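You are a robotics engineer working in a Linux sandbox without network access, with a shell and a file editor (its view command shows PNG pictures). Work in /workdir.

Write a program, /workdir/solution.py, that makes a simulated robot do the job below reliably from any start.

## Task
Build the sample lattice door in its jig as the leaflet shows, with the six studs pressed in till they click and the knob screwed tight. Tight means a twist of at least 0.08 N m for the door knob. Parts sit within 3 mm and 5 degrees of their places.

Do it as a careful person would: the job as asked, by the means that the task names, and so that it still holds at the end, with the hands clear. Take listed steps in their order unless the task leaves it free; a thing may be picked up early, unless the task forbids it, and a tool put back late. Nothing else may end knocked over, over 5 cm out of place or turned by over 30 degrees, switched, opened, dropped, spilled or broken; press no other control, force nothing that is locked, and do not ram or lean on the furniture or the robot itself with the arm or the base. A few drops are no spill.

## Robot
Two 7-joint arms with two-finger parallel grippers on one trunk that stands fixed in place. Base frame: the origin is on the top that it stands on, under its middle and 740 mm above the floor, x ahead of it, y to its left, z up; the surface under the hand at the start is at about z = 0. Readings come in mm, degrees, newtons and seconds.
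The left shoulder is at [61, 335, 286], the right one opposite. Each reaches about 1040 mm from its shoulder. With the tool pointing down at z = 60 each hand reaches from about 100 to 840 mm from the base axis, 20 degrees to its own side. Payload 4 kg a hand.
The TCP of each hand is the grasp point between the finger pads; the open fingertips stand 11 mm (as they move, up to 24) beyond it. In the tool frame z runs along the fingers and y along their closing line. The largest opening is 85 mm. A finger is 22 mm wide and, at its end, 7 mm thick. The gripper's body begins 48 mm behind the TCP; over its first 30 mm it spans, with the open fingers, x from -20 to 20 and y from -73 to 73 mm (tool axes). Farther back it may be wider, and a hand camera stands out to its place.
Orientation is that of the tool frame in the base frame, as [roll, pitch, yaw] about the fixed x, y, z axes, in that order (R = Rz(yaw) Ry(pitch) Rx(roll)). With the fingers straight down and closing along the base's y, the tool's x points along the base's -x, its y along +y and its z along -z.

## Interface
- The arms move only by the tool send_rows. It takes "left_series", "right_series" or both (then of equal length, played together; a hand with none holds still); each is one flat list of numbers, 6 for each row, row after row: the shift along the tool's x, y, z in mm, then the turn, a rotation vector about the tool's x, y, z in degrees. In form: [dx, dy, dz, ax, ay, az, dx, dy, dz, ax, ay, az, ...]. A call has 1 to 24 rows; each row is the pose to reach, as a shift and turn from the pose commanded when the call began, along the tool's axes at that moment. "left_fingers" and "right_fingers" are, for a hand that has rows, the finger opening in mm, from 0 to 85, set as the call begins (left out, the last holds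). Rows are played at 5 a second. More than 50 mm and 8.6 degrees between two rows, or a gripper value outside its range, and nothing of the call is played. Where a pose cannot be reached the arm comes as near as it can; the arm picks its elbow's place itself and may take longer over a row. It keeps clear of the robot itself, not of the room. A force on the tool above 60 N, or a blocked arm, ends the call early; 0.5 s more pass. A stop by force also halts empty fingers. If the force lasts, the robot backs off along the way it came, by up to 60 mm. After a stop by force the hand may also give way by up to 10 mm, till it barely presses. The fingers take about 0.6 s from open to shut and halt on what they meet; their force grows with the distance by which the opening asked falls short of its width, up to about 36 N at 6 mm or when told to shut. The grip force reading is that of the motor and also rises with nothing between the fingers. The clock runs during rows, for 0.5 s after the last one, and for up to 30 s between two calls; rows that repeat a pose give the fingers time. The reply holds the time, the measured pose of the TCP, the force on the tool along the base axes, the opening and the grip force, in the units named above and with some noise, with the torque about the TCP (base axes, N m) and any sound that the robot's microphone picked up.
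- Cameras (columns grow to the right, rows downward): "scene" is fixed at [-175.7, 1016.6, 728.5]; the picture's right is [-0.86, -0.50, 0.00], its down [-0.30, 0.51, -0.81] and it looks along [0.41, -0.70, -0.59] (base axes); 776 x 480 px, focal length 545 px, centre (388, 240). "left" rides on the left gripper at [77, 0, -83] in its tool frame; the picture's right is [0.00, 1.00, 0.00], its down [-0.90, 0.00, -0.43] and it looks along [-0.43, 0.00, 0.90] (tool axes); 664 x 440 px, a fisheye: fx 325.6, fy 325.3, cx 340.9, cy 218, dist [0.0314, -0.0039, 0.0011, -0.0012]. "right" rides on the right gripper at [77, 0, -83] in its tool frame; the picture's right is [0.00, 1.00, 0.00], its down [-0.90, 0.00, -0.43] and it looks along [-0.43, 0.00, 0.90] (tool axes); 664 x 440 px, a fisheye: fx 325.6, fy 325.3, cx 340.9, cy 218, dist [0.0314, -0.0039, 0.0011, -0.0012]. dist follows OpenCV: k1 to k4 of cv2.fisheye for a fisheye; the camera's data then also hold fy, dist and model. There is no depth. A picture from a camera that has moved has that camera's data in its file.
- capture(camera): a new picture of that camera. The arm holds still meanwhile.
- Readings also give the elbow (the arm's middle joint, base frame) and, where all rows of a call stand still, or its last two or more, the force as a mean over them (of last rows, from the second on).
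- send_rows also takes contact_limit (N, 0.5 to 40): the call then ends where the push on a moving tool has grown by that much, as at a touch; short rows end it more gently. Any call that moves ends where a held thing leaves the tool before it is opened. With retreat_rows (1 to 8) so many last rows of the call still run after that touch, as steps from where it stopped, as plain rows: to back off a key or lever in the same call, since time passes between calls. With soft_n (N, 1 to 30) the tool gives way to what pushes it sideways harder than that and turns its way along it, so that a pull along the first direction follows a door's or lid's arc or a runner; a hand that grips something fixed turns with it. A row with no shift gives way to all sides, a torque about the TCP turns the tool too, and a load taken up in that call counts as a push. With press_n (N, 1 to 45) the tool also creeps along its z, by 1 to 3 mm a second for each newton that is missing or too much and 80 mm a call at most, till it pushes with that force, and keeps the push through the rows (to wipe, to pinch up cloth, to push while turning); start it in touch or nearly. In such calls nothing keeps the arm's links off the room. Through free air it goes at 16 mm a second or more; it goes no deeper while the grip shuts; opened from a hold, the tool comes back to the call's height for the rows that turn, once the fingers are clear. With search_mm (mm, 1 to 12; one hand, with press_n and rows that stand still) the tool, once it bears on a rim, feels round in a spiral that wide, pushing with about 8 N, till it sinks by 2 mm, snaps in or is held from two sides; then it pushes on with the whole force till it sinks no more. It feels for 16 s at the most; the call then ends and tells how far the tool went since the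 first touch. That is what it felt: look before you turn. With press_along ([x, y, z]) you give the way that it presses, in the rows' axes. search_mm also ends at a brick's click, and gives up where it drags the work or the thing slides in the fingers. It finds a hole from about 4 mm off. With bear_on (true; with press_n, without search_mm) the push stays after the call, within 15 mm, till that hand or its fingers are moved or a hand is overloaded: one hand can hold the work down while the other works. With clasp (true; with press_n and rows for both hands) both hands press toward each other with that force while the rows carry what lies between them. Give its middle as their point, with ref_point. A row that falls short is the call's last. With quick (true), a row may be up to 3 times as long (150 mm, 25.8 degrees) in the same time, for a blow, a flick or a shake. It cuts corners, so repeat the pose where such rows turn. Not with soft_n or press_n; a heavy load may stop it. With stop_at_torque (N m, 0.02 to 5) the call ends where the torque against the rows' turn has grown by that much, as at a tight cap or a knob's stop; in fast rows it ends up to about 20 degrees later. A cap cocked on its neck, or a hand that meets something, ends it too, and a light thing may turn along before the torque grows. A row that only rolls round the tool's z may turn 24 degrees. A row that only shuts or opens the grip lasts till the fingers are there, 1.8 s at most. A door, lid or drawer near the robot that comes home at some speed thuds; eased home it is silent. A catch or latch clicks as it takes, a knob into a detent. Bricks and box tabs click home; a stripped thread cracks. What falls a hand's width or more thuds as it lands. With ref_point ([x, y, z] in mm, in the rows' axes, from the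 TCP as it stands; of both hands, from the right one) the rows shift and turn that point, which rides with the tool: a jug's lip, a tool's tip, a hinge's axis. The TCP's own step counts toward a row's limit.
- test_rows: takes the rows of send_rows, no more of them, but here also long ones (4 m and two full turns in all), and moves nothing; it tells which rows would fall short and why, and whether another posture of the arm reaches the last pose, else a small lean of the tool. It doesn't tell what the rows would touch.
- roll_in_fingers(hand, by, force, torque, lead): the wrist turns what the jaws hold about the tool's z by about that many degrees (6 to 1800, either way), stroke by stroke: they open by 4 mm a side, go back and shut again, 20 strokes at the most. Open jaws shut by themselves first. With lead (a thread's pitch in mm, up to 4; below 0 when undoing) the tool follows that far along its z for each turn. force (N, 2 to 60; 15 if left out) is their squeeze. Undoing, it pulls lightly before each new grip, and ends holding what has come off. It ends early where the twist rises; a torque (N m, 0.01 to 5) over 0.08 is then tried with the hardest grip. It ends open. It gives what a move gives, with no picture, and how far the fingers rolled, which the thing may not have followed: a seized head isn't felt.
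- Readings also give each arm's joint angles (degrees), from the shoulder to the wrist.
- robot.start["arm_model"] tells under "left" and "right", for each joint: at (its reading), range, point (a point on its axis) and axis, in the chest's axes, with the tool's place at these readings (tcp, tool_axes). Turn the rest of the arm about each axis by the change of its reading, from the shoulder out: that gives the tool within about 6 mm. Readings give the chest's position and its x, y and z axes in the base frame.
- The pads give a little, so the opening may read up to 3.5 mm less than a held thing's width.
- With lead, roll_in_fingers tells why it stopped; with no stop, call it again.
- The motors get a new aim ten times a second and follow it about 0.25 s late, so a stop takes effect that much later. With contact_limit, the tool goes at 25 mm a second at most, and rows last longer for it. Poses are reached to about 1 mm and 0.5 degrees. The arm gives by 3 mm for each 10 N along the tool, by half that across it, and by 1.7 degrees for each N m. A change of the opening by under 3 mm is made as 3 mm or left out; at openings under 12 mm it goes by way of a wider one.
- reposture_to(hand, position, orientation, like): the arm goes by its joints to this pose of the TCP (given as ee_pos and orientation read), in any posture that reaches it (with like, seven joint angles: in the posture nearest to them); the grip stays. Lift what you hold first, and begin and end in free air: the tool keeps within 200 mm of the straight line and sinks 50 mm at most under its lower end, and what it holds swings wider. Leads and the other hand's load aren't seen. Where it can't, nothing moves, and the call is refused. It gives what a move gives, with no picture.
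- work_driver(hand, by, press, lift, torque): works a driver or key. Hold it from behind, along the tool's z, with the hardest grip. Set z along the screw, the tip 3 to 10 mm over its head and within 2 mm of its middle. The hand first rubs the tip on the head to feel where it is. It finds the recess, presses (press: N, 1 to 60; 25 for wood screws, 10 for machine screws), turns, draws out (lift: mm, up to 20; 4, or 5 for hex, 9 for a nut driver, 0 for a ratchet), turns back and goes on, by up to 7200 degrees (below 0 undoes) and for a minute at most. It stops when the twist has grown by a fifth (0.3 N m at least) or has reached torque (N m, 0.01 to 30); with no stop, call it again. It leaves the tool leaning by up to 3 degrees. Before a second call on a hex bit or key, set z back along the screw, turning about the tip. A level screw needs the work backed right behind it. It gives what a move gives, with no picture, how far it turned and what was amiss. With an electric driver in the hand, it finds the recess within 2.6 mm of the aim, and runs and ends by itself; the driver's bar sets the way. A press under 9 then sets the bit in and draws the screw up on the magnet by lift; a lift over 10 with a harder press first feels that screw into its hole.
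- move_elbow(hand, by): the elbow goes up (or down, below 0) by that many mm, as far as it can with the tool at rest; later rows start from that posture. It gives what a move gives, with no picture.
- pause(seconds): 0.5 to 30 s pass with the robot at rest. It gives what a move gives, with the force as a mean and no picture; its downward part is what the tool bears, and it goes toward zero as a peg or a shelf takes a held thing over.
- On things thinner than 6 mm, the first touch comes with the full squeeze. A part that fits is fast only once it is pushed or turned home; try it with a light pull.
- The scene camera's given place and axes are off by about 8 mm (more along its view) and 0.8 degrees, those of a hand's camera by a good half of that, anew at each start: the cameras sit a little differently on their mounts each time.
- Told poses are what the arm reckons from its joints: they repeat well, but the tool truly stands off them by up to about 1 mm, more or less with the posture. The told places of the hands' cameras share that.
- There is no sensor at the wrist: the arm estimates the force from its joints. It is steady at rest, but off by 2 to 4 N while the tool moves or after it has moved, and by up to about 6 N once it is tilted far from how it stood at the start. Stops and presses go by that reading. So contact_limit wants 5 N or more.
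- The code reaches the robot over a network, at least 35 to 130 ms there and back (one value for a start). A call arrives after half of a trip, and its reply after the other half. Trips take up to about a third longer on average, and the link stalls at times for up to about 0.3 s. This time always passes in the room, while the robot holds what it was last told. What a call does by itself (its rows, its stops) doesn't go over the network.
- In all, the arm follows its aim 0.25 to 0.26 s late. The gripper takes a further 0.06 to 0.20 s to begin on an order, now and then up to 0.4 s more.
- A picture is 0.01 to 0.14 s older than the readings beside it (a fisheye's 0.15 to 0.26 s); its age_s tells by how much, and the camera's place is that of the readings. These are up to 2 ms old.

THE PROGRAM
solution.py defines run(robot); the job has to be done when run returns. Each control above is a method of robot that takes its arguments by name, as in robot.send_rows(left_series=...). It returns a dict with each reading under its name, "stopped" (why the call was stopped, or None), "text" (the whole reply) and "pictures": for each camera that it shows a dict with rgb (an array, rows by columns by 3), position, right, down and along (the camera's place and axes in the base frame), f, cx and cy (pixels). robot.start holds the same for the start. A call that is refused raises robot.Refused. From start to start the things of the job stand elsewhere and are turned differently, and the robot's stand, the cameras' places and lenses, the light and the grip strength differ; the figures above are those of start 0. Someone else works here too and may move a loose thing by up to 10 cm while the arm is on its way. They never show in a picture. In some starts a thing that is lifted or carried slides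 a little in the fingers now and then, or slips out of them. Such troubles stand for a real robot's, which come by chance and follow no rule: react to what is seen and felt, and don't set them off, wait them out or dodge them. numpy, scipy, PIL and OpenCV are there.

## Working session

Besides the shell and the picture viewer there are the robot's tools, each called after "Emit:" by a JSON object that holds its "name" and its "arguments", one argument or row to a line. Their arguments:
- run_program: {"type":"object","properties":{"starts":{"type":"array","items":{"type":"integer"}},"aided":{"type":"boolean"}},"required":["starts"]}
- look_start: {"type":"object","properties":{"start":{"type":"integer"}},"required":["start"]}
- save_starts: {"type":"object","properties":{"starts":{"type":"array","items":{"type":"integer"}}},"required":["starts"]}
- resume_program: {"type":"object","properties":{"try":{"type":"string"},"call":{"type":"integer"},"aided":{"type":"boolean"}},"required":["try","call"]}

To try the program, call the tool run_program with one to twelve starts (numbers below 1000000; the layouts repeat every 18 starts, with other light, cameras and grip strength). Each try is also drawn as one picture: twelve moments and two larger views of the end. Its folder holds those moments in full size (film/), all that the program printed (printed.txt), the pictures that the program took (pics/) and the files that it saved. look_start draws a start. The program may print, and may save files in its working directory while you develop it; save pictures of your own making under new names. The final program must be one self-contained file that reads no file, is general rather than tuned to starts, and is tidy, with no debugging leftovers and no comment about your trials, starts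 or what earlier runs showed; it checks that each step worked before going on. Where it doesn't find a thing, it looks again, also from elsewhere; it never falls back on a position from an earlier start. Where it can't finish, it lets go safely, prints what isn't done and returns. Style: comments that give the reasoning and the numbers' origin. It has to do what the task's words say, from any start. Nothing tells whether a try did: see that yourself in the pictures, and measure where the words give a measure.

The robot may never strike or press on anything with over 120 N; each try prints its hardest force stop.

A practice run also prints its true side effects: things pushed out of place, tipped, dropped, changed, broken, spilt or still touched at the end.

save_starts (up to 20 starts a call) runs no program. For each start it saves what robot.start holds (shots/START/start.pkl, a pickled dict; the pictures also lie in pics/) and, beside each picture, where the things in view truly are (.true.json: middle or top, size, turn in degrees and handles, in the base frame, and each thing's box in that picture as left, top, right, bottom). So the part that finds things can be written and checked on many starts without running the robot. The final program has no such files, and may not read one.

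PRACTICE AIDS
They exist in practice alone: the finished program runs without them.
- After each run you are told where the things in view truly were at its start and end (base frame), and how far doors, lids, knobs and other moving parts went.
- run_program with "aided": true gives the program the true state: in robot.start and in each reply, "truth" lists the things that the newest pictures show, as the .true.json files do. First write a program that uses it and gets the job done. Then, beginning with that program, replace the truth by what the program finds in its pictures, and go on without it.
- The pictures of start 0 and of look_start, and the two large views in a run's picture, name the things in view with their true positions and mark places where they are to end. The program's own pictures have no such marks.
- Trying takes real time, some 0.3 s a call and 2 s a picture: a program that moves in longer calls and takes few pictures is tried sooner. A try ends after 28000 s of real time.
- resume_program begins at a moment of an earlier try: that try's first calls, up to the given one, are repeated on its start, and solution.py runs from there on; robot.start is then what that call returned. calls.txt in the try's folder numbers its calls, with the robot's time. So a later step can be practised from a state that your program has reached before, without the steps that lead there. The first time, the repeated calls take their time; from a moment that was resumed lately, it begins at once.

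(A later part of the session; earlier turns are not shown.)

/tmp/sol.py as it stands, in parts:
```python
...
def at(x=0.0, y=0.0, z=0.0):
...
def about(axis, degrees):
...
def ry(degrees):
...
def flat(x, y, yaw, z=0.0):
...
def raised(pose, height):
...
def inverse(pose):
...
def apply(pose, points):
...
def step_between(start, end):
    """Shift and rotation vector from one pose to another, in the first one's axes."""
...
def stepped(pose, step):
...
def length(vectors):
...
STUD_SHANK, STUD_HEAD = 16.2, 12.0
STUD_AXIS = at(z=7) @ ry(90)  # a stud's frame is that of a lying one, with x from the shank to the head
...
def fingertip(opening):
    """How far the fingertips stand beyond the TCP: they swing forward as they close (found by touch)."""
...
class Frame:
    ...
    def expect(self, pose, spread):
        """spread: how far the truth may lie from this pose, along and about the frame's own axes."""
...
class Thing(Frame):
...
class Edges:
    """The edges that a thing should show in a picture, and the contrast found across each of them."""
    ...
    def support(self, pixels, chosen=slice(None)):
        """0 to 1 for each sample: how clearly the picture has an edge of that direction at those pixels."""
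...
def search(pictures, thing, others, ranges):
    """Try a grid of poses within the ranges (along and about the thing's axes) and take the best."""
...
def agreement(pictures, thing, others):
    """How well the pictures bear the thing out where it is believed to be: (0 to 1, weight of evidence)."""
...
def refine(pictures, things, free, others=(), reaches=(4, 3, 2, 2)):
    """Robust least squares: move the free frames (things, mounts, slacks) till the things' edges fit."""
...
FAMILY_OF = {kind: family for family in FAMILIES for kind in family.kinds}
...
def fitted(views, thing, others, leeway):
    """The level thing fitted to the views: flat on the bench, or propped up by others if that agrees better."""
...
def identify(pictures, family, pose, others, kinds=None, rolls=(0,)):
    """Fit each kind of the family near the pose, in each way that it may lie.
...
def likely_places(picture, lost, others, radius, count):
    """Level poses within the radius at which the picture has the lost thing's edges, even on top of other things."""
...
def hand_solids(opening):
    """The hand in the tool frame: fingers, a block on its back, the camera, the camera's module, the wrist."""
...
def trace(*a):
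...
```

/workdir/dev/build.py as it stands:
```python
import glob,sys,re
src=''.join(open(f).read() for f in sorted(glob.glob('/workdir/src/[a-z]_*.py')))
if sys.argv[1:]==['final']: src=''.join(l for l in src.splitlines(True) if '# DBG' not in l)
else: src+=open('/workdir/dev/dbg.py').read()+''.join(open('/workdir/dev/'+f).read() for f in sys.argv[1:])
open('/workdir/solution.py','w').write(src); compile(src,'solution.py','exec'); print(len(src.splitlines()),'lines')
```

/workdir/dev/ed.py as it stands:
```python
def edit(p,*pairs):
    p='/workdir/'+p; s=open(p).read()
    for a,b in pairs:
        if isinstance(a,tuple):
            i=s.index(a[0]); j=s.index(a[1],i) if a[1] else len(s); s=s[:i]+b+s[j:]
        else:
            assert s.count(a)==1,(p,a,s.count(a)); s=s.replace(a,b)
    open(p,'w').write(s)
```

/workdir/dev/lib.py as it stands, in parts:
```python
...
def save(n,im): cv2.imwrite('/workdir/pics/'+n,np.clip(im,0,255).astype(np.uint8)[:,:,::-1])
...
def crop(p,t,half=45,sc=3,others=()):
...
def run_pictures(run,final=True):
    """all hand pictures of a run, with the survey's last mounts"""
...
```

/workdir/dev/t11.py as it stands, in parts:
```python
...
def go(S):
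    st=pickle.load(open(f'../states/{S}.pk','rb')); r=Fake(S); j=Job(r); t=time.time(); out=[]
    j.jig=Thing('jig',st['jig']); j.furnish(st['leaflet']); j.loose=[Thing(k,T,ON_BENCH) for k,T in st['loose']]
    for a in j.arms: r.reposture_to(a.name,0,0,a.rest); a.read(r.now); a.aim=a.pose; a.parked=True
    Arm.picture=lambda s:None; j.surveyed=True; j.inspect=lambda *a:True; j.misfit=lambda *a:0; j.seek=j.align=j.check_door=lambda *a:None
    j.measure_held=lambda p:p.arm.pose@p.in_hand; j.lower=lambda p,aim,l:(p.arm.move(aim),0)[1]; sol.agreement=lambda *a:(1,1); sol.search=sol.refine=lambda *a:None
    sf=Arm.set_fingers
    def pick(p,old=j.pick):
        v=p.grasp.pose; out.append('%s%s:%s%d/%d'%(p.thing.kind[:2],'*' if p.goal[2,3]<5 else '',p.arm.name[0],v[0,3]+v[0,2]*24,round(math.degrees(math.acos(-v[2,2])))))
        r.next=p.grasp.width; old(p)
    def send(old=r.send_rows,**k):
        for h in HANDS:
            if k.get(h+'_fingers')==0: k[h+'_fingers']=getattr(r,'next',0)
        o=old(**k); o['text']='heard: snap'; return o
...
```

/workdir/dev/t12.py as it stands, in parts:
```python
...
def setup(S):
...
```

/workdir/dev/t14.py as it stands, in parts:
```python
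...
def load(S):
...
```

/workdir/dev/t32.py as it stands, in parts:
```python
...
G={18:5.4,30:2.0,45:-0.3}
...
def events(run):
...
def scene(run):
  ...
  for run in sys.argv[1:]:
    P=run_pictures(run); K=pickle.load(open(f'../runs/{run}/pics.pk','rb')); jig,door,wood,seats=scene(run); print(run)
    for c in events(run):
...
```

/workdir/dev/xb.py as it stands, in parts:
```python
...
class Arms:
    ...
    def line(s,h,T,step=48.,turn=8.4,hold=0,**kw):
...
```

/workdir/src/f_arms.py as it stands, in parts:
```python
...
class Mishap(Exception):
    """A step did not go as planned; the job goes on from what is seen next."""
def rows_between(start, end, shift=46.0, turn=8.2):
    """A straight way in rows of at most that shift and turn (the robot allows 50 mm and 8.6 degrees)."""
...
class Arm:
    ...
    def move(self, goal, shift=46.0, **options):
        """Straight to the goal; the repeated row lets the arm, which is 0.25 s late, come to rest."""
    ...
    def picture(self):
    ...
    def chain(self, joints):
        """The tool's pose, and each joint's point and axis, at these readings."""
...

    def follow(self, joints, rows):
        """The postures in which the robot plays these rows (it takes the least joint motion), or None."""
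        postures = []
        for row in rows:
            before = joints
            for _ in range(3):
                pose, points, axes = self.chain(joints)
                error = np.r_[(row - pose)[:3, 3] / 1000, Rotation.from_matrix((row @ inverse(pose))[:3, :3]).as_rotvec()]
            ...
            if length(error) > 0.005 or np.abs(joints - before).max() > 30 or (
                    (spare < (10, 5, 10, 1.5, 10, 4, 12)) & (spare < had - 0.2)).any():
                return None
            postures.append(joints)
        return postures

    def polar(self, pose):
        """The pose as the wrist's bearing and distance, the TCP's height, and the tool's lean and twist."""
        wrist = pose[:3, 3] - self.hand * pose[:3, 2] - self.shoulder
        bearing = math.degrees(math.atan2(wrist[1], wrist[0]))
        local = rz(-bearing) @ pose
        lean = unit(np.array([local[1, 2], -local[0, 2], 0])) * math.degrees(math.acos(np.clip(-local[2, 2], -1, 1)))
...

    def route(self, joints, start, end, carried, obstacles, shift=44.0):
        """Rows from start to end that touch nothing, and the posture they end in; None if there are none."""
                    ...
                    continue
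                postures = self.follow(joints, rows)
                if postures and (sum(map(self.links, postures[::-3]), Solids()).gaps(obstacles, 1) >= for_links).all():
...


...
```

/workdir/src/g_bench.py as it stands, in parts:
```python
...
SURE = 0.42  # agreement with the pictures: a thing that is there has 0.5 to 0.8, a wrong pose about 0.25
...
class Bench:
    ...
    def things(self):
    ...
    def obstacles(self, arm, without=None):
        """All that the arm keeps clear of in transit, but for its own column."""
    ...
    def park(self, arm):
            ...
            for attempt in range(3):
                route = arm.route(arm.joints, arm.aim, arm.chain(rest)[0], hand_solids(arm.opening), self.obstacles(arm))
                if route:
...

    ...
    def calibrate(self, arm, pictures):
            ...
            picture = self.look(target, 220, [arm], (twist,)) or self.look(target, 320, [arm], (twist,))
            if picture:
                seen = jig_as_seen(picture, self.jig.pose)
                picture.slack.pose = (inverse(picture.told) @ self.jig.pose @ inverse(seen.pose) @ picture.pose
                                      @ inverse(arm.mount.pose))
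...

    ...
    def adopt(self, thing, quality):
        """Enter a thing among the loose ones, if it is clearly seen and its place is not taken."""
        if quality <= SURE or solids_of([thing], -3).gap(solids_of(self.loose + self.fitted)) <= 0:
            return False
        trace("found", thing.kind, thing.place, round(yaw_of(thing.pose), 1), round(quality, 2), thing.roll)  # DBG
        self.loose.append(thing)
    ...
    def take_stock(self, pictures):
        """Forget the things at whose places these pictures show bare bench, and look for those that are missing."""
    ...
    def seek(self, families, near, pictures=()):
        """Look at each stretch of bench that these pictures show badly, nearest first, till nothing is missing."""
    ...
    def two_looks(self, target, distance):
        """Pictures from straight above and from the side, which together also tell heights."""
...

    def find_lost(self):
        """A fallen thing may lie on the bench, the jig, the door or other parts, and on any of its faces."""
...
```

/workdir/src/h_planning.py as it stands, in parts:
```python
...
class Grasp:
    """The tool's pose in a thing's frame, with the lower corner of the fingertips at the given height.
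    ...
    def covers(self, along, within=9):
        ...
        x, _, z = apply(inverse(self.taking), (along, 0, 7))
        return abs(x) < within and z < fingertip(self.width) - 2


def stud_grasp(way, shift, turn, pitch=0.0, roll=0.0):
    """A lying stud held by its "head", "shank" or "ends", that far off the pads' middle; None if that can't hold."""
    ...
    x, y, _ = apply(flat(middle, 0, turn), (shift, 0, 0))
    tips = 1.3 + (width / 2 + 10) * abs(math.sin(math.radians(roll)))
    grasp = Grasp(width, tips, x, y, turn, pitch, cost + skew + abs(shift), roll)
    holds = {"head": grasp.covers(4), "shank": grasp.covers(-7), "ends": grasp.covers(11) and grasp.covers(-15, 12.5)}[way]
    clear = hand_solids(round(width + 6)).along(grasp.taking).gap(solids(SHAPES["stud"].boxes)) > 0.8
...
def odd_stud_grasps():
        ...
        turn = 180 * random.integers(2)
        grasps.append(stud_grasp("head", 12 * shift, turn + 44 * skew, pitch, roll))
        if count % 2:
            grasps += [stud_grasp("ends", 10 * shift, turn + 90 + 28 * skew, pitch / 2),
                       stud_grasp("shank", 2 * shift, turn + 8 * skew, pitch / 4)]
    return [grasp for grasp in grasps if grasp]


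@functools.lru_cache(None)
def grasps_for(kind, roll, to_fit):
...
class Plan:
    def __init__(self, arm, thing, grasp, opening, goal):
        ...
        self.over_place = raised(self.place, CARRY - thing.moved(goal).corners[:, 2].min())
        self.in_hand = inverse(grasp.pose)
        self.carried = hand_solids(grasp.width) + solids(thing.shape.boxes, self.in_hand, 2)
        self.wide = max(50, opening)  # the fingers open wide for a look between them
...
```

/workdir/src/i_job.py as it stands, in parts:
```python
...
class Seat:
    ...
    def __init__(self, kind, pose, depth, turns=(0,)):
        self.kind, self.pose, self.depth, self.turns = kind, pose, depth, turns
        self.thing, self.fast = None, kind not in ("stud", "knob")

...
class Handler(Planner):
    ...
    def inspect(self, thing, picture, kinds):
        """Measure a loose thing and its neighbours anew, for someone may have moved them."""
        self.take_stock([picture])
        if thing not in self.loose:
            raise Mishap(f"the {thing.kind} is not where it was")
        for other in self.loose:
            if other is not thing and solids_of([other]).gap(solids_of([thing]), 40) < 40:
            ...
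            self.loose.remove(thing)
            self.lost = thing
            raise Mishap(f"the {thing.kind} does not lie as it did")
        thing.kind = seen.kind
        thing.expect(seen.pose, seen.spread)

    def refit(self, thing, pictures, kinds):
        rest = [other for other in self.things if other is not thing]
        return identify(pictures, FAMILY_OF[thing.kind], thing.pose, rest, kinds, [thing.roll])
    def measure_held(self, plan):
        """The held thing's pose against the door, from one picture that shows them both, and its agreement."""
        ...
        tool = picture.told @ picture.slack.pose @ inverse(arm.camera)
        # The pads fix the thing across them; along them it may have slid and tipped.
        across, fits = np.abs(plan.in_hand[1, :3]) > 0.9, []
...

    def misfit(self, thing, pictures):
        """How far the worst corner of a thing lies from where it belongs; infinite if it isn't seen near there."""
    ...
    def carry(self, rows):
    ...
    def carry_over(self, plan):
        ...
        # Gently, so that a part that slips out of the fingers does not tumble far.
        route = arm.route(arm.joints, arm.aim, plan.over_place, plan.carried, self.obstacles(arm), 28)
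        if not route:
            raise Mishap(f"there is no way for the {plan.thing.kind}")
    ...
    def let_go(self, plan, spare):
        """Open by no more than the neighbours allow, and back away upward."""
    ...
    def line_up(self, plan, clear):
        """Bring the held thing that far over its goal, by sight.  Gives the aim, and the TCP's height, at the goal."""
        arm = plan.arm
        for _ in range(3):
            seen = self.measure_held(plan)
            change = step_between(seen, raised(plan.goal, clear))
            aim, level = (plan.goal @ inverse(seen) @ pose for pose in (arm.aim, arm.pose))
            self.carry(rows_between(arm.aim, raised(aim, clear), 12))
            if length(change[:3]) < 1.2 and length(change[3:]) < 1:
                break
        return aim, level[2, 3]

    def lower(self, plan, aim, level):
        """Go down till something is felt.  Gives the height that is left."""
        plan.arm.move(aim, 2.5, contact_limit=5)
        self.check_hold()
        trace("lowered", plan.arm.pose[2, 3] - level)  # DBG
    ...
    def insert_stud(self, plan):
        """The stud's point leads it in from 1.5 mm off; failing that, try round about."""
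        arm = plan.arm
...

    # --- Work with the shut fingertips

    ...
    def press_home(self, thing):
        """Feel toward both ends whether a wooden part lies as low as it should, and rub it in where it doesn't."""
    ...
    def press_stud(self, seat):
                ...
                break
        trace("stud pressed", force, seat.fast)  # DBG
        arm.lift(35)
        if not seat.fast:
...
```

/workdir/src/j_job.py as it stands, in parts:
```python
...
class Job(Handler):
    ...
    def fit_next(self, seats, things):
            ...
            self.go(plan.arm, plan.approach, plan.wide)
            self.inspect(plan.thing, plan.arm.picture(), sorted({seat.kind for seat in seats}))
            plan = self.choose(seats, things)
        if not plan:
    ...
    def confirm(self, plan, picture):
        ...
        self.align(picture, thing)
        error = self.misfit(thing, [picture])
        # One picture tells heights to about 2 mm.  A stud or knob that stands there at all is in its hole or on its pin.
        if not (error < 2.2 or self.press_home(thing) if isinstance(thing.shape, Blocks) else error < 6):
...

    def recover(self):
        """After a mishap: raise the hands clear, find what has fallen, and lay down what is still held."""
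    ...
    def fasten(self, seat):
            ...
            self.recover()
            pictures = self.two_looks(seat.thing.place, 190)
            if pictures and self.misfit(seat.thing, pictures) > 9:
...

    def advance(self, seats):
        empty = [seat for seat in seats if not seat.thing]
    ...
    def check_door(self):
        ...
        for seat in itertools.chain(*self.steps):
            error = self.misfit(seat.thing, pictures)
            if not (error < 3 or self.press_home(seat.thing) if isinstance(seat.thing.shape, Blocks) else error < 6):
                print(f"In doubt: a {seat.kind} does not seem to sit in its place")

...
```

```bash
cd /workdir/dev; python3 - <<'E'
from ed import edit
edit('src/i_job.py',
('''        """Measure a loose thing and its neighbours anew, for someone may have moved them."""
        self.take_stock([picture])
        if thing not in self.loose:
            raise Mishap(f"the {thing.kind} is not where it was")
''','''        """Measure a loose thing and its neighbours anew, for someone may have moved them.  False if it is gone."""
        self.take_stock([picture])
        if thing not in self.loose:
            return False
'''),
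('''            self.lost = thing
            raise Mishap(f"the {thing.kind} does not lie as it did")
        thing.kind = seen.kind
        thing.expect(seen.pose, seen.spread)
''','''            self.lost = thing
            self.find_lost()
            return False
        thing.kind = seen.kind
        thing.expect(seen.pose, seen.spread)
        return True
'''),
(('        # The pads fix the thing across them;','    def misfit('),'''        # The pads fix the thing across them; along them it may have slid and tipped.  One picture tells little
        # of a small round thing's distance and tilt, so that is taken to be as it was picked unless it clearly isn't.
        across, turned = np.abs(plan.as_picked[1, :3]) > 0.9, isinstance(thing.shape, Turned)
        sliding = np.where(np.abs((plan.goal)[2, :3]) > 0.9, 1.2, 0.5) if turned else 3

        def fit(pose, leeway, tipping):
            seen = Thing(thing.kind, pose, np.r_[np.where(across, 0.5, sliding), np.where(across, 3 - 2 * turned, 0.5)], thing.roll)
            search([picture], seen, (), np.r_[leeway * ~across, tipping * across])
            if not turned:
                seen.expect(seen.pose, seen.spread)
            refine([picture], [seen], [seen], (), (3, 2, 2))
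            return seen.pose, *agreement([picture], seen, ())

        picked = tool @ plan.as_picked
        fits = [fit(picked, 3, 0) if turned else fit(picked, 7, 6)]
        if turned:
            pivot = at(*apply(plan.grasp.pose, (0, 0, fingertip(plan.grasp.width) - 6)))
            tips = [stepped(at(), np.r_[0, 0, 0, angle * across]) for angle in (0, 12, -12, 25, -25, 40, -40, 60, -60, 80, -80)]
            fits += [fit(picked @ pivot @ tip @ inverse(pivot), 7, 6) for tip in tips]
        elif fits[0][1] < SURE + 0.1:
            fits.append(fit(picked, 20, 17))
        best = max(fits, key=lambda entry: entry[2])
        pose, quality, _ = best if best[2] > fits[0][2] + 6 else fits[0]
        thing.pose = pose if quality > 0.3 else picked
        plan.in_hand = inverse(tool) @ thing.pose
        trace("in hand", step_between(plan.as_picked, plan.in_hand).round(2).tolist(), quality, best[2] - fits[0][2])  # DBG
        return thing.pose

'''),
('''        route = arm.route(arm.joints, arm.aim, plan.over_place, plan.carried, self.obstacles(arm), 28)
''','''        route = arm.way_to(plan.over_place, plan.carried, self.obstacles(arm), 28)
'''),
('''        """Bring the held thing that far over its goal, by sight.  Gives the aim, and the TCP's height, at the goal."""
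        arm = plan.arm
        for _ in range(3):
            seen = self.measure_held(plan)
            change = step_between(seen, raised(plan.goal, clear))
            aim, level = (plan.goal @ inverse(seen) @ pose for pose in (arm.aim, arm.pose))
            self.carry(rows_between(arm.aim, raised(aim, clear), 12))
            if length(change[:3]) < 1.2 and length(change[3:]) < 1:
                break
        return aim, level[2, 3]
''','''        """Bring the held thing that far over its goal, by sight.  Gives the tool's pose with the thing at its goal."""
        arm = plan.arm
        for _ in range(3):
            seen = self.measure_held(plan)
            if length(step_between(plan.as_picked, plan.in_hand)[3:]) > 20:
                raise Mishap(f"the {plan.thing.kind} has tipped in the fingers")
            change, there = step_between(seen, raised(plan.goal, clear)), plan.goal @ inverse(seen) @ arm.pose
            # What the arm is off its aim partly stays with it and partly changes with each move.
            aim = there @ stepped(at(), step_between(arm.pose, arm.aim) / 2)
            self.carry(rows_between(arm.aim, raised(aim, clear), 12))
            if length(change[:3]) < 1.5 and length(change[3:]) < 1:
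                break
        return aim, there[2, 3]
'''),
('''    def lower(self, plan, aim, level):
        """Go down till something is felt.  Gives the height that is left."""
        plan.arm.move(aim, 2.5, contact_limit=5)
''','''    def lower(self, plan, aim, level):
        """Go down till something is felt.  Gives the height that is left."""
        plan.arm.move(aim, 2.5, contact_limit=6)
'''),
(('        """The stud\'s point leads it in','    # --- Work with the shut'),'''        """The stud's point leads it in from 1 mm off; failing that, try round about."""
        arm = plan.arm
        # Toward and away from the camera first, for that way its place is least sure.
        for shift in ((0, 0), (0, -1), (0, 1), (1, 0), (-1, 0), (0, -2.2), (0, 2.2), (0, 0)):
            aim, level = self.line_up(plan, 12)
            # However the stud sits between them, the fingers go down to the same height.
            slid = step_between(plan.as_picked, plan.in_hand)[0]
            aim = raised(at(*plan.goal[:3, 1:3] @ shift) @ aim, slid)
            if self.lower(plan, aim, level + slid) < 2:
                # A stud that has missed may also tip over in the fingers without being felt.
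                point = apply(inverse(plan.goal) @ self.measure_held(plan), (-STUD_SHANK, 0, 7))
                if math.hypot(point[1], point[2] - 7) < 5:
                    return self.let_go(plan, 10)
            self.carry(rows_between(arm.aim, raised(aim, 12), 5))
        raise Mishap("the stud does not find its hole")

'''),
('''        trace("stud pressed", force, seat.fast)  # DBG
''','''        trace("stud pressed", force, seat.fast, arm.pose[2, 3])  # DBG
'''))
edit('src/h_planning.py',
('''        self.in_hand = inverse(grasp.pose)
''','''        self.as_picked = self.in_hand = inverse(grasp.pose)
'''),
('def stud_grasp(way, shift, turn, pitch=0.0, roll=0.0):','def stud_grasp(way, shift, turn, pitch=0.0, roll=0.0, higher=0.0):'),
('''    tips = 1.3 + (width / 2 + 10) * abs(math.sin(math.radians(roll)))
    grasp = Grasp(width, tips, x, y, turn, pitch, cost + skew + abs(shift), roll)
''','''    tips = 1.3 + higher + (width / 2 + 10) * abs(math.sin(math.radians(roll)))
    grasp = Grasp(width, tips, x, y, turn, pitch, cost + skew + abs(shift) + 8 * higher, roll)
'''),
('z < fingertip(self.width) - 2\n','z < fingertip(self.width) - 1.5\n'),
(('        grasps.append(stud_grasp("head", 12','    return [grasp for grasp in grasps if grasp]'),'''        grasps.append(stud_grasp("head", 12 * shift, turn + 44 * skew, pitch, roll))
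        if count % 2:
            grasps += [stud_grasp("ends", 10 * shift, turn + 90 + 28 * skew, pitch / 2),
                       stud_grasp("shank", 2 * shift, turn + 8 * skew, pitch / 4)]
        if count % 6 == 0:  # for one in a groove beside the jig's pads, which are 4 mm high
            grasps += [stud_grasp("ends", 10 * shift, turn + 90 + 20 * skew, higher=4),
                       stud_grasp("head", 10 * shift, turn + 44 * skew, higher=4)]
'''))
edit('src/f_arms.py',
('    def follow(self, joints, rows):','    def follow(self, joints, rows, care=1.0):'),
('(spare < (10, 5, 10, 1.5, 10, 4, 12))','(spare < np.multiply(care, (10, 5, 10, 1.5, 10, 4, 12)))'),
('def route(self, joints, start, end, carried, obstacles, shift=44.0):','def route(self, joints, start, end, carried, obstacles, shift=44.0, care=1.0):'),
('postures = self.follow(joints, rows)','postures = self.follow(joints, rows, care)'),
('''        return None


def detours''','''        return None

    def way_to(self, end, carried, obstacles, shift=44.0):
        """A route from where the arm is; if need be, one that uses up more of the joints' spare range."""
        routes = (self.route(self.joints, self.aim, end, carried, obstacles, shift, care) for care in (1.0, 0.3))
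        return next(filter(None, routes), None)


def detours'''))
edit('src/g_bench.py',
('route = arm.route(arm.joints, arm.aim, arm.chain(rest)[0], hand_solids(arm.opening), self.obstacles(arm))','route = arm.way_to(arm.chain(rest)[0], hand_solids(arm.opening), self.obstacles(arm))'),
(('    def find_lost(self)',''),'''    def fallen_fit(self, pictures, lost, radius):
        """The pose within the radius, lying on any face, in which the lost thing agrees best with the pictures."""
        family, others = FAMILY_OF[lost.kind], [thing for thing in self.things if thing is not lost]
        guesses = [lost] + [Thing("knob", lost.pose, roll=90)] * (lost.kind == "knob")
        fits = [identify(pictures, family, pose, others, [lost.kind])[0] for picture in pictures
                for guess in guesses for pose in likely_places(picture, guess, others, radius, 4)]
        fits.sort(key=lambda fit: -agreement(pictures, fit, others)[1])
        fits = [identify(pictures, family, fit.pose, others, [lost.kind], family.rolls)[:2] for fit in fits[:3]]
        return max(fits, key=lambda fit: fit[1], default=(lost, 0.0))

    def find_lost(self):
        """A fallen thing may lie on the bench, the jig, the door or other parts."""
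        lost = self.lost
        # The arm goes on for up to 60 mm before it stops, and round things roll on.
        for radius in (80, 200):
            pictures = self.two_looks(lost.place * (1, 1, 0), 140 + radius)
            thing, quality = self.fallen_fit(pictures, lost, radius)
            # So many poses were tried that a wrong one may well agree a little.
            if self.adopt(thing, quality - 0.08):
                self.lost = None
                return
        self.seek([FAMILY_OF[lost.kind]], lost.place, pictures)
'''))
edit('src/j_job.py',
('''        if picture:
            self.inspect(thing, picture, [thing.kind])
''','''        if picture and not self.inspect(thing, picture, [thing.kind]):
            return
'''),
('''            self.inspect(plan.thing, plan.arm.picture(), sorted({seat.kind for seat in seats}))
''','''            if not self.inspect(plan.thing, plan.arm.picture(), sorted({seat.kind for seat in seats})):
                return
'''),
(('        error = self.misfit(thing, [picture])\n','            return False\n        seat.thing'),'''        if not self.sits(seat, thing, [picture]):
'''),
('''    def recover(self):''','''    def sits(self, seat, thing, pictures):
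        """A wooden part that has not dropped in is too high by its seat's depth, and pictures tell heights to 2 mm."""
        error = self.misfit(thing, pictures)
        if isinstance(thing.shape, Blocks):
            return error < 0.45 * seat.depth or self.press_home(thing)
        return error < 6  # a stud or knob that stands there at all is in its hole or on its pin

    def recover(self):'''),
(('            pictures = self.two_looks(seat.thing.place, 190)','    def advance('),'''            thing, seat.failures = seat.thing, seat.failures + 1
            pictures = self.two_looks(thing.place, 190)
            # The head of a toppled stud may lie just where it should stand, so the two have to be weighed.
            fallen, quality = self.fallen_fit(pictures, thing, 25)
            standing = self.misfit(thing, pictures) < 9
            evidence = [agreement(pictures, pose, self.things[:1])[1] for pose in (thing, fallen)]
            trace("standing", standing, evidence, quality, fallen.place)  # DBG
            if pictures and (not standing or seat.kind == "stud" and evidence[1] > evidence[0] + 10):
                self.fitted.remove(thing)
                self.lost, seat.thing = thing, None
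            elif seat.failures == 3:
                print(f"In doubt: a {seat.kind} stands in its place, but gave no sign of being fast")
                seat.fast = True
            raise

'''),
('''            error = self.misfit(seat.thing, pictures)
            if not (error < 3 or self.press_home(seat.thing) if isinstance(seat.thing.shape, Blocks) else error < 6):
''','''            # The stiles lie under all else by now, and the studs hold them.
            if "stile" not in seat.kind and not self.sits(seat, seat.thing, pictures):
'''))
edit('src/i_job.py',('''        self.thing, self.fast = None, kind not in ("stud", "knob")''','''        self.thing, self.fast, self.failures = None, kind not in ("stud", "knob"), 0'''))
edit('dev/t11.py',("j.measure_held=lambda p:p.arm.pose@p.in_hand","j.measure_held=lambda p:p.arm.pose@p.in_hand"))
E
cat > t33.py <<'E'
from t32 import *
from t12 import setup
out=[]; sol.trace=lambda *a:out.append(a)
for run in sys.argv[1:]:
    P=run_pictures(run); K=pickle.load(open(f'../runs/{run}/pics.pk','rb')); jig,door,wood,seats=scene(run); j=setup(int(run.split('start')[1])); j.jig=jig; j.fitted=wood; j.loose=[]
    for c in events(run):
        lean=round(c['lean']); g=Grasp(13.6,1.3,G[lean],pitch=-lean); line=''; pics=[s for s in c['seq'] if s[0]=='pic']
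        for _,v,t in (pics[0],pics[-1]):
            arm=j.arms[K[v-1][0]=='right']; p=P[v-1](); arm.pose=K[v-1][2]; arm.picture=lambda:p; th=Thing('stud',arm.pose@inverse(g.pose))
            plan=Plan(arm,th,g,25,at()@flat(0,0,0)@inverse(STUD_AXIS)); t0=time.time(); j.measure_held(plan); o=out[-1]; line+=' | %s q%.2f +%.1f'%(np.array(o[1])[[0,2,4]].round(1),o[2],o[3])
        print('%4d L%d'%(t,lean),line.replace('[ ','[').replace('  ',' '),round(time.time()-t0,1),flush=True)
E
python3 -c "import lib"; (python3 t33.py 016_start15 014_start2 > /tmp/a.txt 2>&1 & python3 t33.py 016_start6 014_start10 > /tmp/b.txt 2>&1; wait); cat /tmp/a.txt /tmp/b.txt | cut -c1-170
```

```text
 446 L30  | [0.7 -0.3 -0. ] q0.70 +0.9 | [0.7 -0.3 0.2] q0.60 +2.7 0.6
 503 L18  | [0. -0. -0.] q0.65 +0.0 | [0.1 -0.  0.1] q0.60 +1.3 0.5
 550 L30  | [0.3 -0.2 -0.2] q0.69 +0.3 | [0.6 -0.2 0.2] q0.60 +2.0 0.7
 578 L30  | [-0.7 0.3 -0.1] q0.77 +0.3 | [-0.8 0.3 -0.1] q0.73 +2.8 0.7
 619 L45  | [0.3 -0.2 0.1] q0.71 +0.0 | [0.3 -0.3 0.1] q0.70 +0.0 0.8
 671 L45  | [0.6 -0.3 0.2] q0.72 +0.6 | [0.6 -0.3 0.2] q0.72 +0.8 0.6
 757 L45  | [-0.1 0.4 0. ] q0.70 +1.7 | [-0.2 0.4 0. ] q0.71 +1.8 0.6
 839 L18  | [-0.3 0.1 0.2] q0.62 +0.0 | [-0.1 0. -0.1] q0.55 +1.1 0.6
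 942 L30  | [-4.9 4.5 40.3] q0.59 +7.5 | [-5.  4.6 40.3] q0.59 +7.7 0.6
 282 L18  | [-1.1 0.3 -0.1] q0.65 +0.0 | [-1.  0.2 -0.2] q0.56 +1.6 0.7
 325 L18  | [-0.2 0.1 -0. ] q0.61 +0.1 | [-0.3 0. -0.1] q0.51 +1.9 0.5
 358 L18  | [0. -0. 0.] q0.62 +0.0 | [0.1 -0.1 -0.1] q0.55 +1.5 0.8
 386 L30  | [-0.2 0.1 -0. ] q0.74 +0.0 | [-0.2 0.1 -0.2] q0.71 +1.3 0.4
 467 L18  | [-0.8 0.3 0.1] q0.68 +0.0 | [-0.7 0.2 -0.2] q0.60 +0.0 0.5
 513 L18  | [-0.  0.1 0.2] q0.64 +0.0 | [0. -0. -0.1] q0.54 +5.3 0.8
 466 L18  | [-0.8 0.2 0.2] q0.73 +0.0 | [-0.6 0.2 0.2] q0.67 +0.0 0.7
 525 L18  | [-0.4 0.2 0.3] q0.68 +0.0 | [-0.5 0.2 0.3] q0.72 +0.0 0.5
 620 L18  | [0.2 0. 0.3] q0.70 +0.0 | [0.4 -0.1 0. ] q0.67 +0.0 0.7
 679 L45  | [0. 0. 0.] q0.70 +0.1 | [-0.  0.2 0.1] q0.72 +1.1 0.6
 733 L45  | [-0.4 0.4 -0.1] q0.74 +0.7 | [-0.4 0.3 -0.1] q0.73 +1.3 0.4
 850 L30  | [-0.4 0.2 0. ] q0.73 +0.0 | [-0.4 0.1 -0.1] q0.68 +2.1 0.5
 353 L18  | [1.6 -0.4 0.4] q0.70 +0.0 | [1.8 -0.5 0.2] q0.66 +0.0 0.6
 384 L30  | [-0.7 0.3 0.2] q0.69 +0.0 | [-0.6 0.2 -0.1] q0.67 +2.6 0.6
 454 L18  | [-0.1 0.1 0.1] q0.66 +0.0 | [0. -0. -0.1] q0.61 +0.0 0.7
 560 L18  | [0.5 -0.  0.4] q0.69 +0.0 | [0.6 -0.1 0.2] q0.61 +0.0 0.8
```

```bash
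cd /workdir/dev; cat > t34.py <<'E'
from t32 import *
ims=[]
for run,tt in (('016_start15',942.1),('014_start2',513),('016_start15',578)):
    P=run_pictures(run); K=pickle.load(open(f'../runs/{run}/pics.pk','rb'))
    c,(_,v,t)=min(((c,s) for c in events(run) for s in c['seq'] if s[0]=='pic'),key=lambda e:abs(e[1][2]-tt)); lean=round(c['lean']); g=Grasp(13.6,1.3,G[lean],pitch=-lean)
    p=P[v-1](); picked=K[v-1][2]@inverse(g.pose); pivot=at(4,0,7); row=[]; best=None
    for a in (0,12,-12,25,-25,40,-40,60,-60,80):
        s=Thing('stud',picked@pivot@ry(a)@inverse(pivot),(1.2,.5,.5,.5,1,.5)); search([p],s,(),(7,0,7,0,8,0)); s.expect(s.pose,s.spread); refine([p],[s],[s],(),(3,2,2))
        e=Edges(p,s,()); q,ev=agreement([p],s,()); sup=e.support(e.pixels+e.across*np.array([-.7,0,.7])[:,None,None]).max(0); sh=e.local[:,0]<-1
        row.append('%d:%.0f(%d/%d %.2f)'%(a,ev,sh.sum(),e.count,sup[sh].mean() if sh.any() else 0))
        if best is None or ev>best[0]: best=ev,s
    print(tt,*row,step_between(picked,best[1].pose)); ims.append(crop(p,best[1],45,4))
save('p.png',np.hstack(ims))
E
python3 t34.py
```

```text
942.1 0:4(0/24 0.00) 12:4(13/31 0.44) -12:2(0/18 0.00) 25:5(24/41 0.52) -25:3(0/20 0.00) 40:13(29/50 0.65) -40:2(0/19 0.00) 60:11(30/46 0.65) -60:-2(11/29 0.10) 80:13(31/50 0.67) [-7.9 -0.3  8.   0.1 76.1  0. ]
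513 0:8(23/37 0.57) 12:10(23/38 0.62) -12:7(3/27 0.36) 25:9(24/41 0.55) -25:5(0/21 0.00) 40:-0(28/47 0.22) -40:5(0/20 0.00) 60:-7(31/53 0.16) -60:4(5/21 0.52) 80:-4(31/52 0.12) [-1.5 -0.6  1.   0.1 12.1  0.1]
578 0:9(6/27 0.66) 12:11(20/38 0.64) -12:7(0/21 0.00) 25:10(23/41 0.55) -25:7(0/21 0.00) 40:1(28/50 0.18) -40:7(0/21 0.00) 60:-2(30/49 0.14) -60:4(10/27 0.25) 80:-2(28/46 0.14) [-8.9  0.  -1.4  0.  12.5  0.1]
```

View /workdir/pics/p.png

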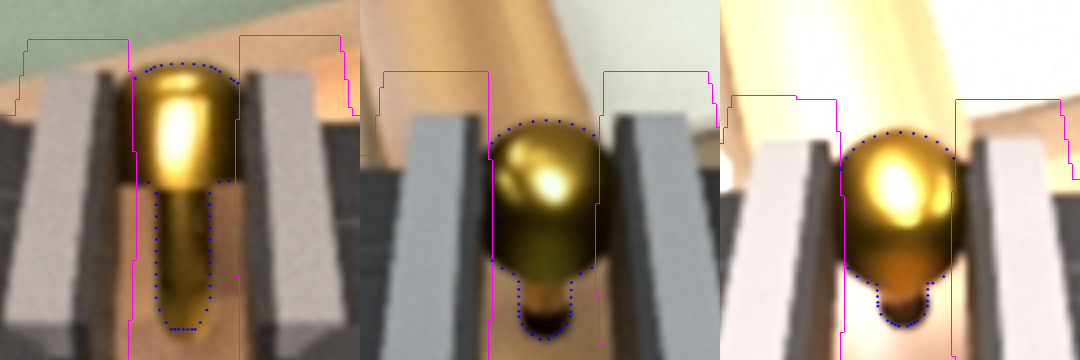

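```bash
cd /workdir/dev; python3 - <<'E'
from ed import edit
edit('src/i_job.py',
('''            search([picture], seen, (), np.r_[leeway * ~across, tipping * across])
            if not turned:
                seen.expect(seen.pose, seen.spread)
            refine([picture], [seen], [seen], (), (3, 2, 2))
            return seen.pose, *agreement([picture], seen, ())
''','''            search([picture], seen, self.fitted, np.r_[leeway * ~across, tipping * across])
            if tipping:
                seen.expect(seen.pose, seen.spread)
            refine([picture], [seen], [seen], self.fitted, (3, 2, 2))
            return seen.pose, *agreement([picture], seen, self.fitted)
'''),
(('            tips = [stepped(at()','        elif fits[0][1]'),'''            tips = [stepped(at(), np.r_[0, 0, 0, angle * across]) for angle in (45, 65, 85, -70, -90)]
            fits += [fit(picked, 7, 0)] + [fit(picked @ pivot @ tip @ inverse(pivot), 7, 9) for tip in tips]
'''),
('best[2] > fits[0][2] + 6','best[2] > fits[0][2] + 5'),
('np.abs((plan.goal)[2, :3])','np.abs(plan.goal[2, :3])'))
E
python3 t33.py 016_start15 | cut -c1-100 | tail -4; cd ..; python3 dev/build.py
```

```text
 671 L45  | [0.6 -0.3 0.2] q0.72 +0.0 | [0.6 -0.3 0.2] q0.72 +0.0 0.5
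 757 L45  | [-0.1 0.4 0. ] q0.70 +0.4 | [-0.2 0.4 0. ] q0.71 +0.0 0.5
 839 L18  | [-0.3 0.1 0.2] q0.62 +0.0 | [-0.1 0. -0.1] q0.55 +0.0 0.6
 942 L30  | [-6.8 8.9 80.5] q0.71 +12.6 | [-6.8 9. 80.5] q0.70 +12.2 0.5
2314 lines
```

Emit:
{"name": "run_program", "arguments": {
  "starts": [15,6],
  "aided": true
}}

```text
start 15: the program ran to its end; ended at 1248 s after 600 calls; force stops 0; side effects: none; picture: runs/017_start15/film.png
truly, at the start (base frame, mm): hinge stile middle [479.0, 754.0, 11.0], turned 89.0 degrees; lock stile middle [468.0, 252.0, 16.0], turned -87.0 degrees; kick rail middle [299.0, 790.0, 10.0], turned -93.0 degrees; lock rail middle [281.0, 716.0, 10.0], turned -97.0 degrees; head rail middle [305.0, 660.0, 10.0], turned -90.0 degrees; muntin middle [217.0, 865.0, 6.0], turned 5.0 degrees; raised panel middle [351.0, 23.0, 9.0], turned 163.0 degrees; long lattice bar middle [212.0, 150.0, 6.0], turned -177.0 degrees; raised panel middle [130.0, -73.0, 9.0], turned -149.0 degrees; long lattice bar middle [422.0, 95.0, 6.0], turned -90.0 degrees; short lattice bar middle [201.0, 213.0, 6.0], turned -105.0 degrees; short lattice bar middle [54.0, 138.0, 6.0], turned -22.0 degrees; short lattice bar middle [288.0, 96.0, 6.0], turned -94.0 degrees; door stud middle [365.0, 889.0, 7.0], turned 150.0 degrees; door stud middle [247.0, 622.0, 7.0], turned 168.0 degrees; door stud middle [532.0, 782.0, 7.0], turned 125.0 degrees
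truly, at the end (base frame, mm): hinge stile middle [398.0, 420.0, 23.0], turned -90.0 degrees; lock stile middle [254.0, 420.0, 28.0], turned -90.0 degrees; kick rail middle [325.0, 573.0, 22.0], turned -90.0 degrees; lock rail middle [325.0, 467.0, 22.0], turned -90.0 degrees; head rail middle [325.0, 264.0, 22.0], turned -90.0 degrees; muntin middle [325.0, 520.0, 28.0], turned 90.0 degrees; raised panel middle [357.0, 520.0, 31.0], turned 90.0 degrees; long lattice bar middle [345.0, 365.0, 28.0], turned -90.0 degrees; raised panel middle [293.0, 520.0, 31.0], turned -90.0 degrees; long lattice bar middle [305.0, 364.0, 28.0], turned -90.0 degrees; short lattice bar middle [325.0, 365.0, 28.0], turned -90.0 degrees; short lattice bar middle [325.0, 321.0, 28.0], turned -90.0 degrees; short lattice bar middle [325.0, 408.0, 28.0], turned -90.0 degrees; door stud middle [396.0, 465.0, 30.0], turned 128.0 degrees; door stud middle [396.0, 264.0, 30.0], turned 169.0 degrees; door stud middle [254.0, 576.0, 30.0], turned 126.0 degrees
In doubt: a stud does not seem to sit in its place
The door is built.

start 6: the program ran to its end; ended at 1267 s after 608 calls; force stops 0; side effects: none; picture: runs/017_start6/film.png
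truly, at the start (base frame, mm): hinge stile middle [437.0, 460.0, 11.0], turned -90.0 degrees; lock stile middle [408.0, 87.0, 16.0], turned -89.0 degrees; kick rail middle [218.0, 749.0, 10.0], turned -105.0 degrees; lock rail middle [114.0, 614.0, 10.0], turned -63.0 degrees; head rail middle [261.0, 501.0, 10.0], turned -91.0 degrees; muntin middle [452.0, 718.0, 6.0], turned 66.0 degrees; raised panel middle [203.0, -75.0, 9.0], turned 9.0 degrees; long lattice bar middle [345.0, -49.0, 6.0], turned -89.0 degrees; raised panel middle [109.0, -74.0, 9.0], turned 86.0 degrees; long lattice bar middle [372.0, -55.0, 6.0], turned -90.0 degrees; short lattice bar middle [259.0, 40.0, 6.0], turned -98.0 degrees; short lattice bar middle [232.0, 0.0, 6.0], turned -90.0 degrees; short lattice bar middle [127.0, 166.0, 6.0], turned -170.0 degrees; door stud middle [495.0, 638.0, 7.0], turned -137.0 degrees; door stud middle [520.0, 515.0, 7.0], turned 39.0 degrees; door stud middle [249.0, 646.0, 7.0], turned -65.0 degrees
truly, at the end (base frame, mm): hinge stile middle [348.0, 270.0, 23.0], turned -90.0 degrees; lock stile middle [204.0, 270.0, 28.0], turned -90.0 degrees; kick rail middle [275.0, 424.0, 22.0], turned -90.0 degrees; lock rail middle [275.0, 318.0, 22.0], turned -90.0 degrees; head rail middle [275.0, 114.0, 22.0], turned -90.0 degrees; muntin middle [275.0, 370.0, 28.0], turned 90.0 degrees; raised panel middle [242.0, 370.0, 31.0], turned 90.0 degrees; long lattice bar middle [255.0, 214.0, 28.0], turned -90.0 degrees; raised panel middle [308.0, 370.0, 31.0], turned 90.0 degrees; long lattice bar middle [295.0, 214.0, 28.0], turned -90.0 degrees; short lattice bar middle [275.0, 258.0, 28.0], turned -90.0 degrees; short lattice bar middle [275.0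, 214.0, 28.0], turned -90.0 degrees; short lattice bar middle [275.0, 171.0, 28.0], turned -90.0 degrees; door stud middle [346.0, 315.0, 30.0], turned -125.0 degrees; door stud middle [204.0, 114.0, 30.0], turned 26.0 degrees; door stud middle [204.0, 426.0, 30.0], turned 34.0 degrees
In doubt: a stud does not seem to sit in its place
The door is built.
```

```bash
cd /workdir && ls && ls runs | tail -8 && wc -l src/*.py && cat dev/lg.sh && ls runs/017_start15 && cat runs/017_start15/printed.txt | tail -20
```

```text
dev
lay.py
pics
runs
shots
solution.py
src
start0
states
015_start15
015_start2
015_start3
015_start7
016_start15
016_start6
017_start15
017_start6
    94 src/a_geometry.py
   205 src/b_shapes.py
   284 src/c_sight.py
   235 src/d_finding.py
    96 src/e_solids.py
   247 src/f_arms.py
   292 src/g_bench.py
   234 src/h_planning.py
   359 src/i_job.py
   245 src/j_job.py
  2291 total
#!/bin/bash
# lg.sh run_start [from to] : log without moves
grep -v "^ *[0-9.]*   \. \|proposal\|  fits\|picture\| found \|aligned\|calibration" /workdir/runs/$1/log.txt | awk -v a=${2:-0} -v b=${3:-99999} '$1>=a && $1<=b' | cut -c1-170
calls.txt
film
film.png
log.txt
pics
pics.pk
printed.txt
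solution.py
state.pk
In doubt: a stud does not seem to sit in its place
The door is built.
```

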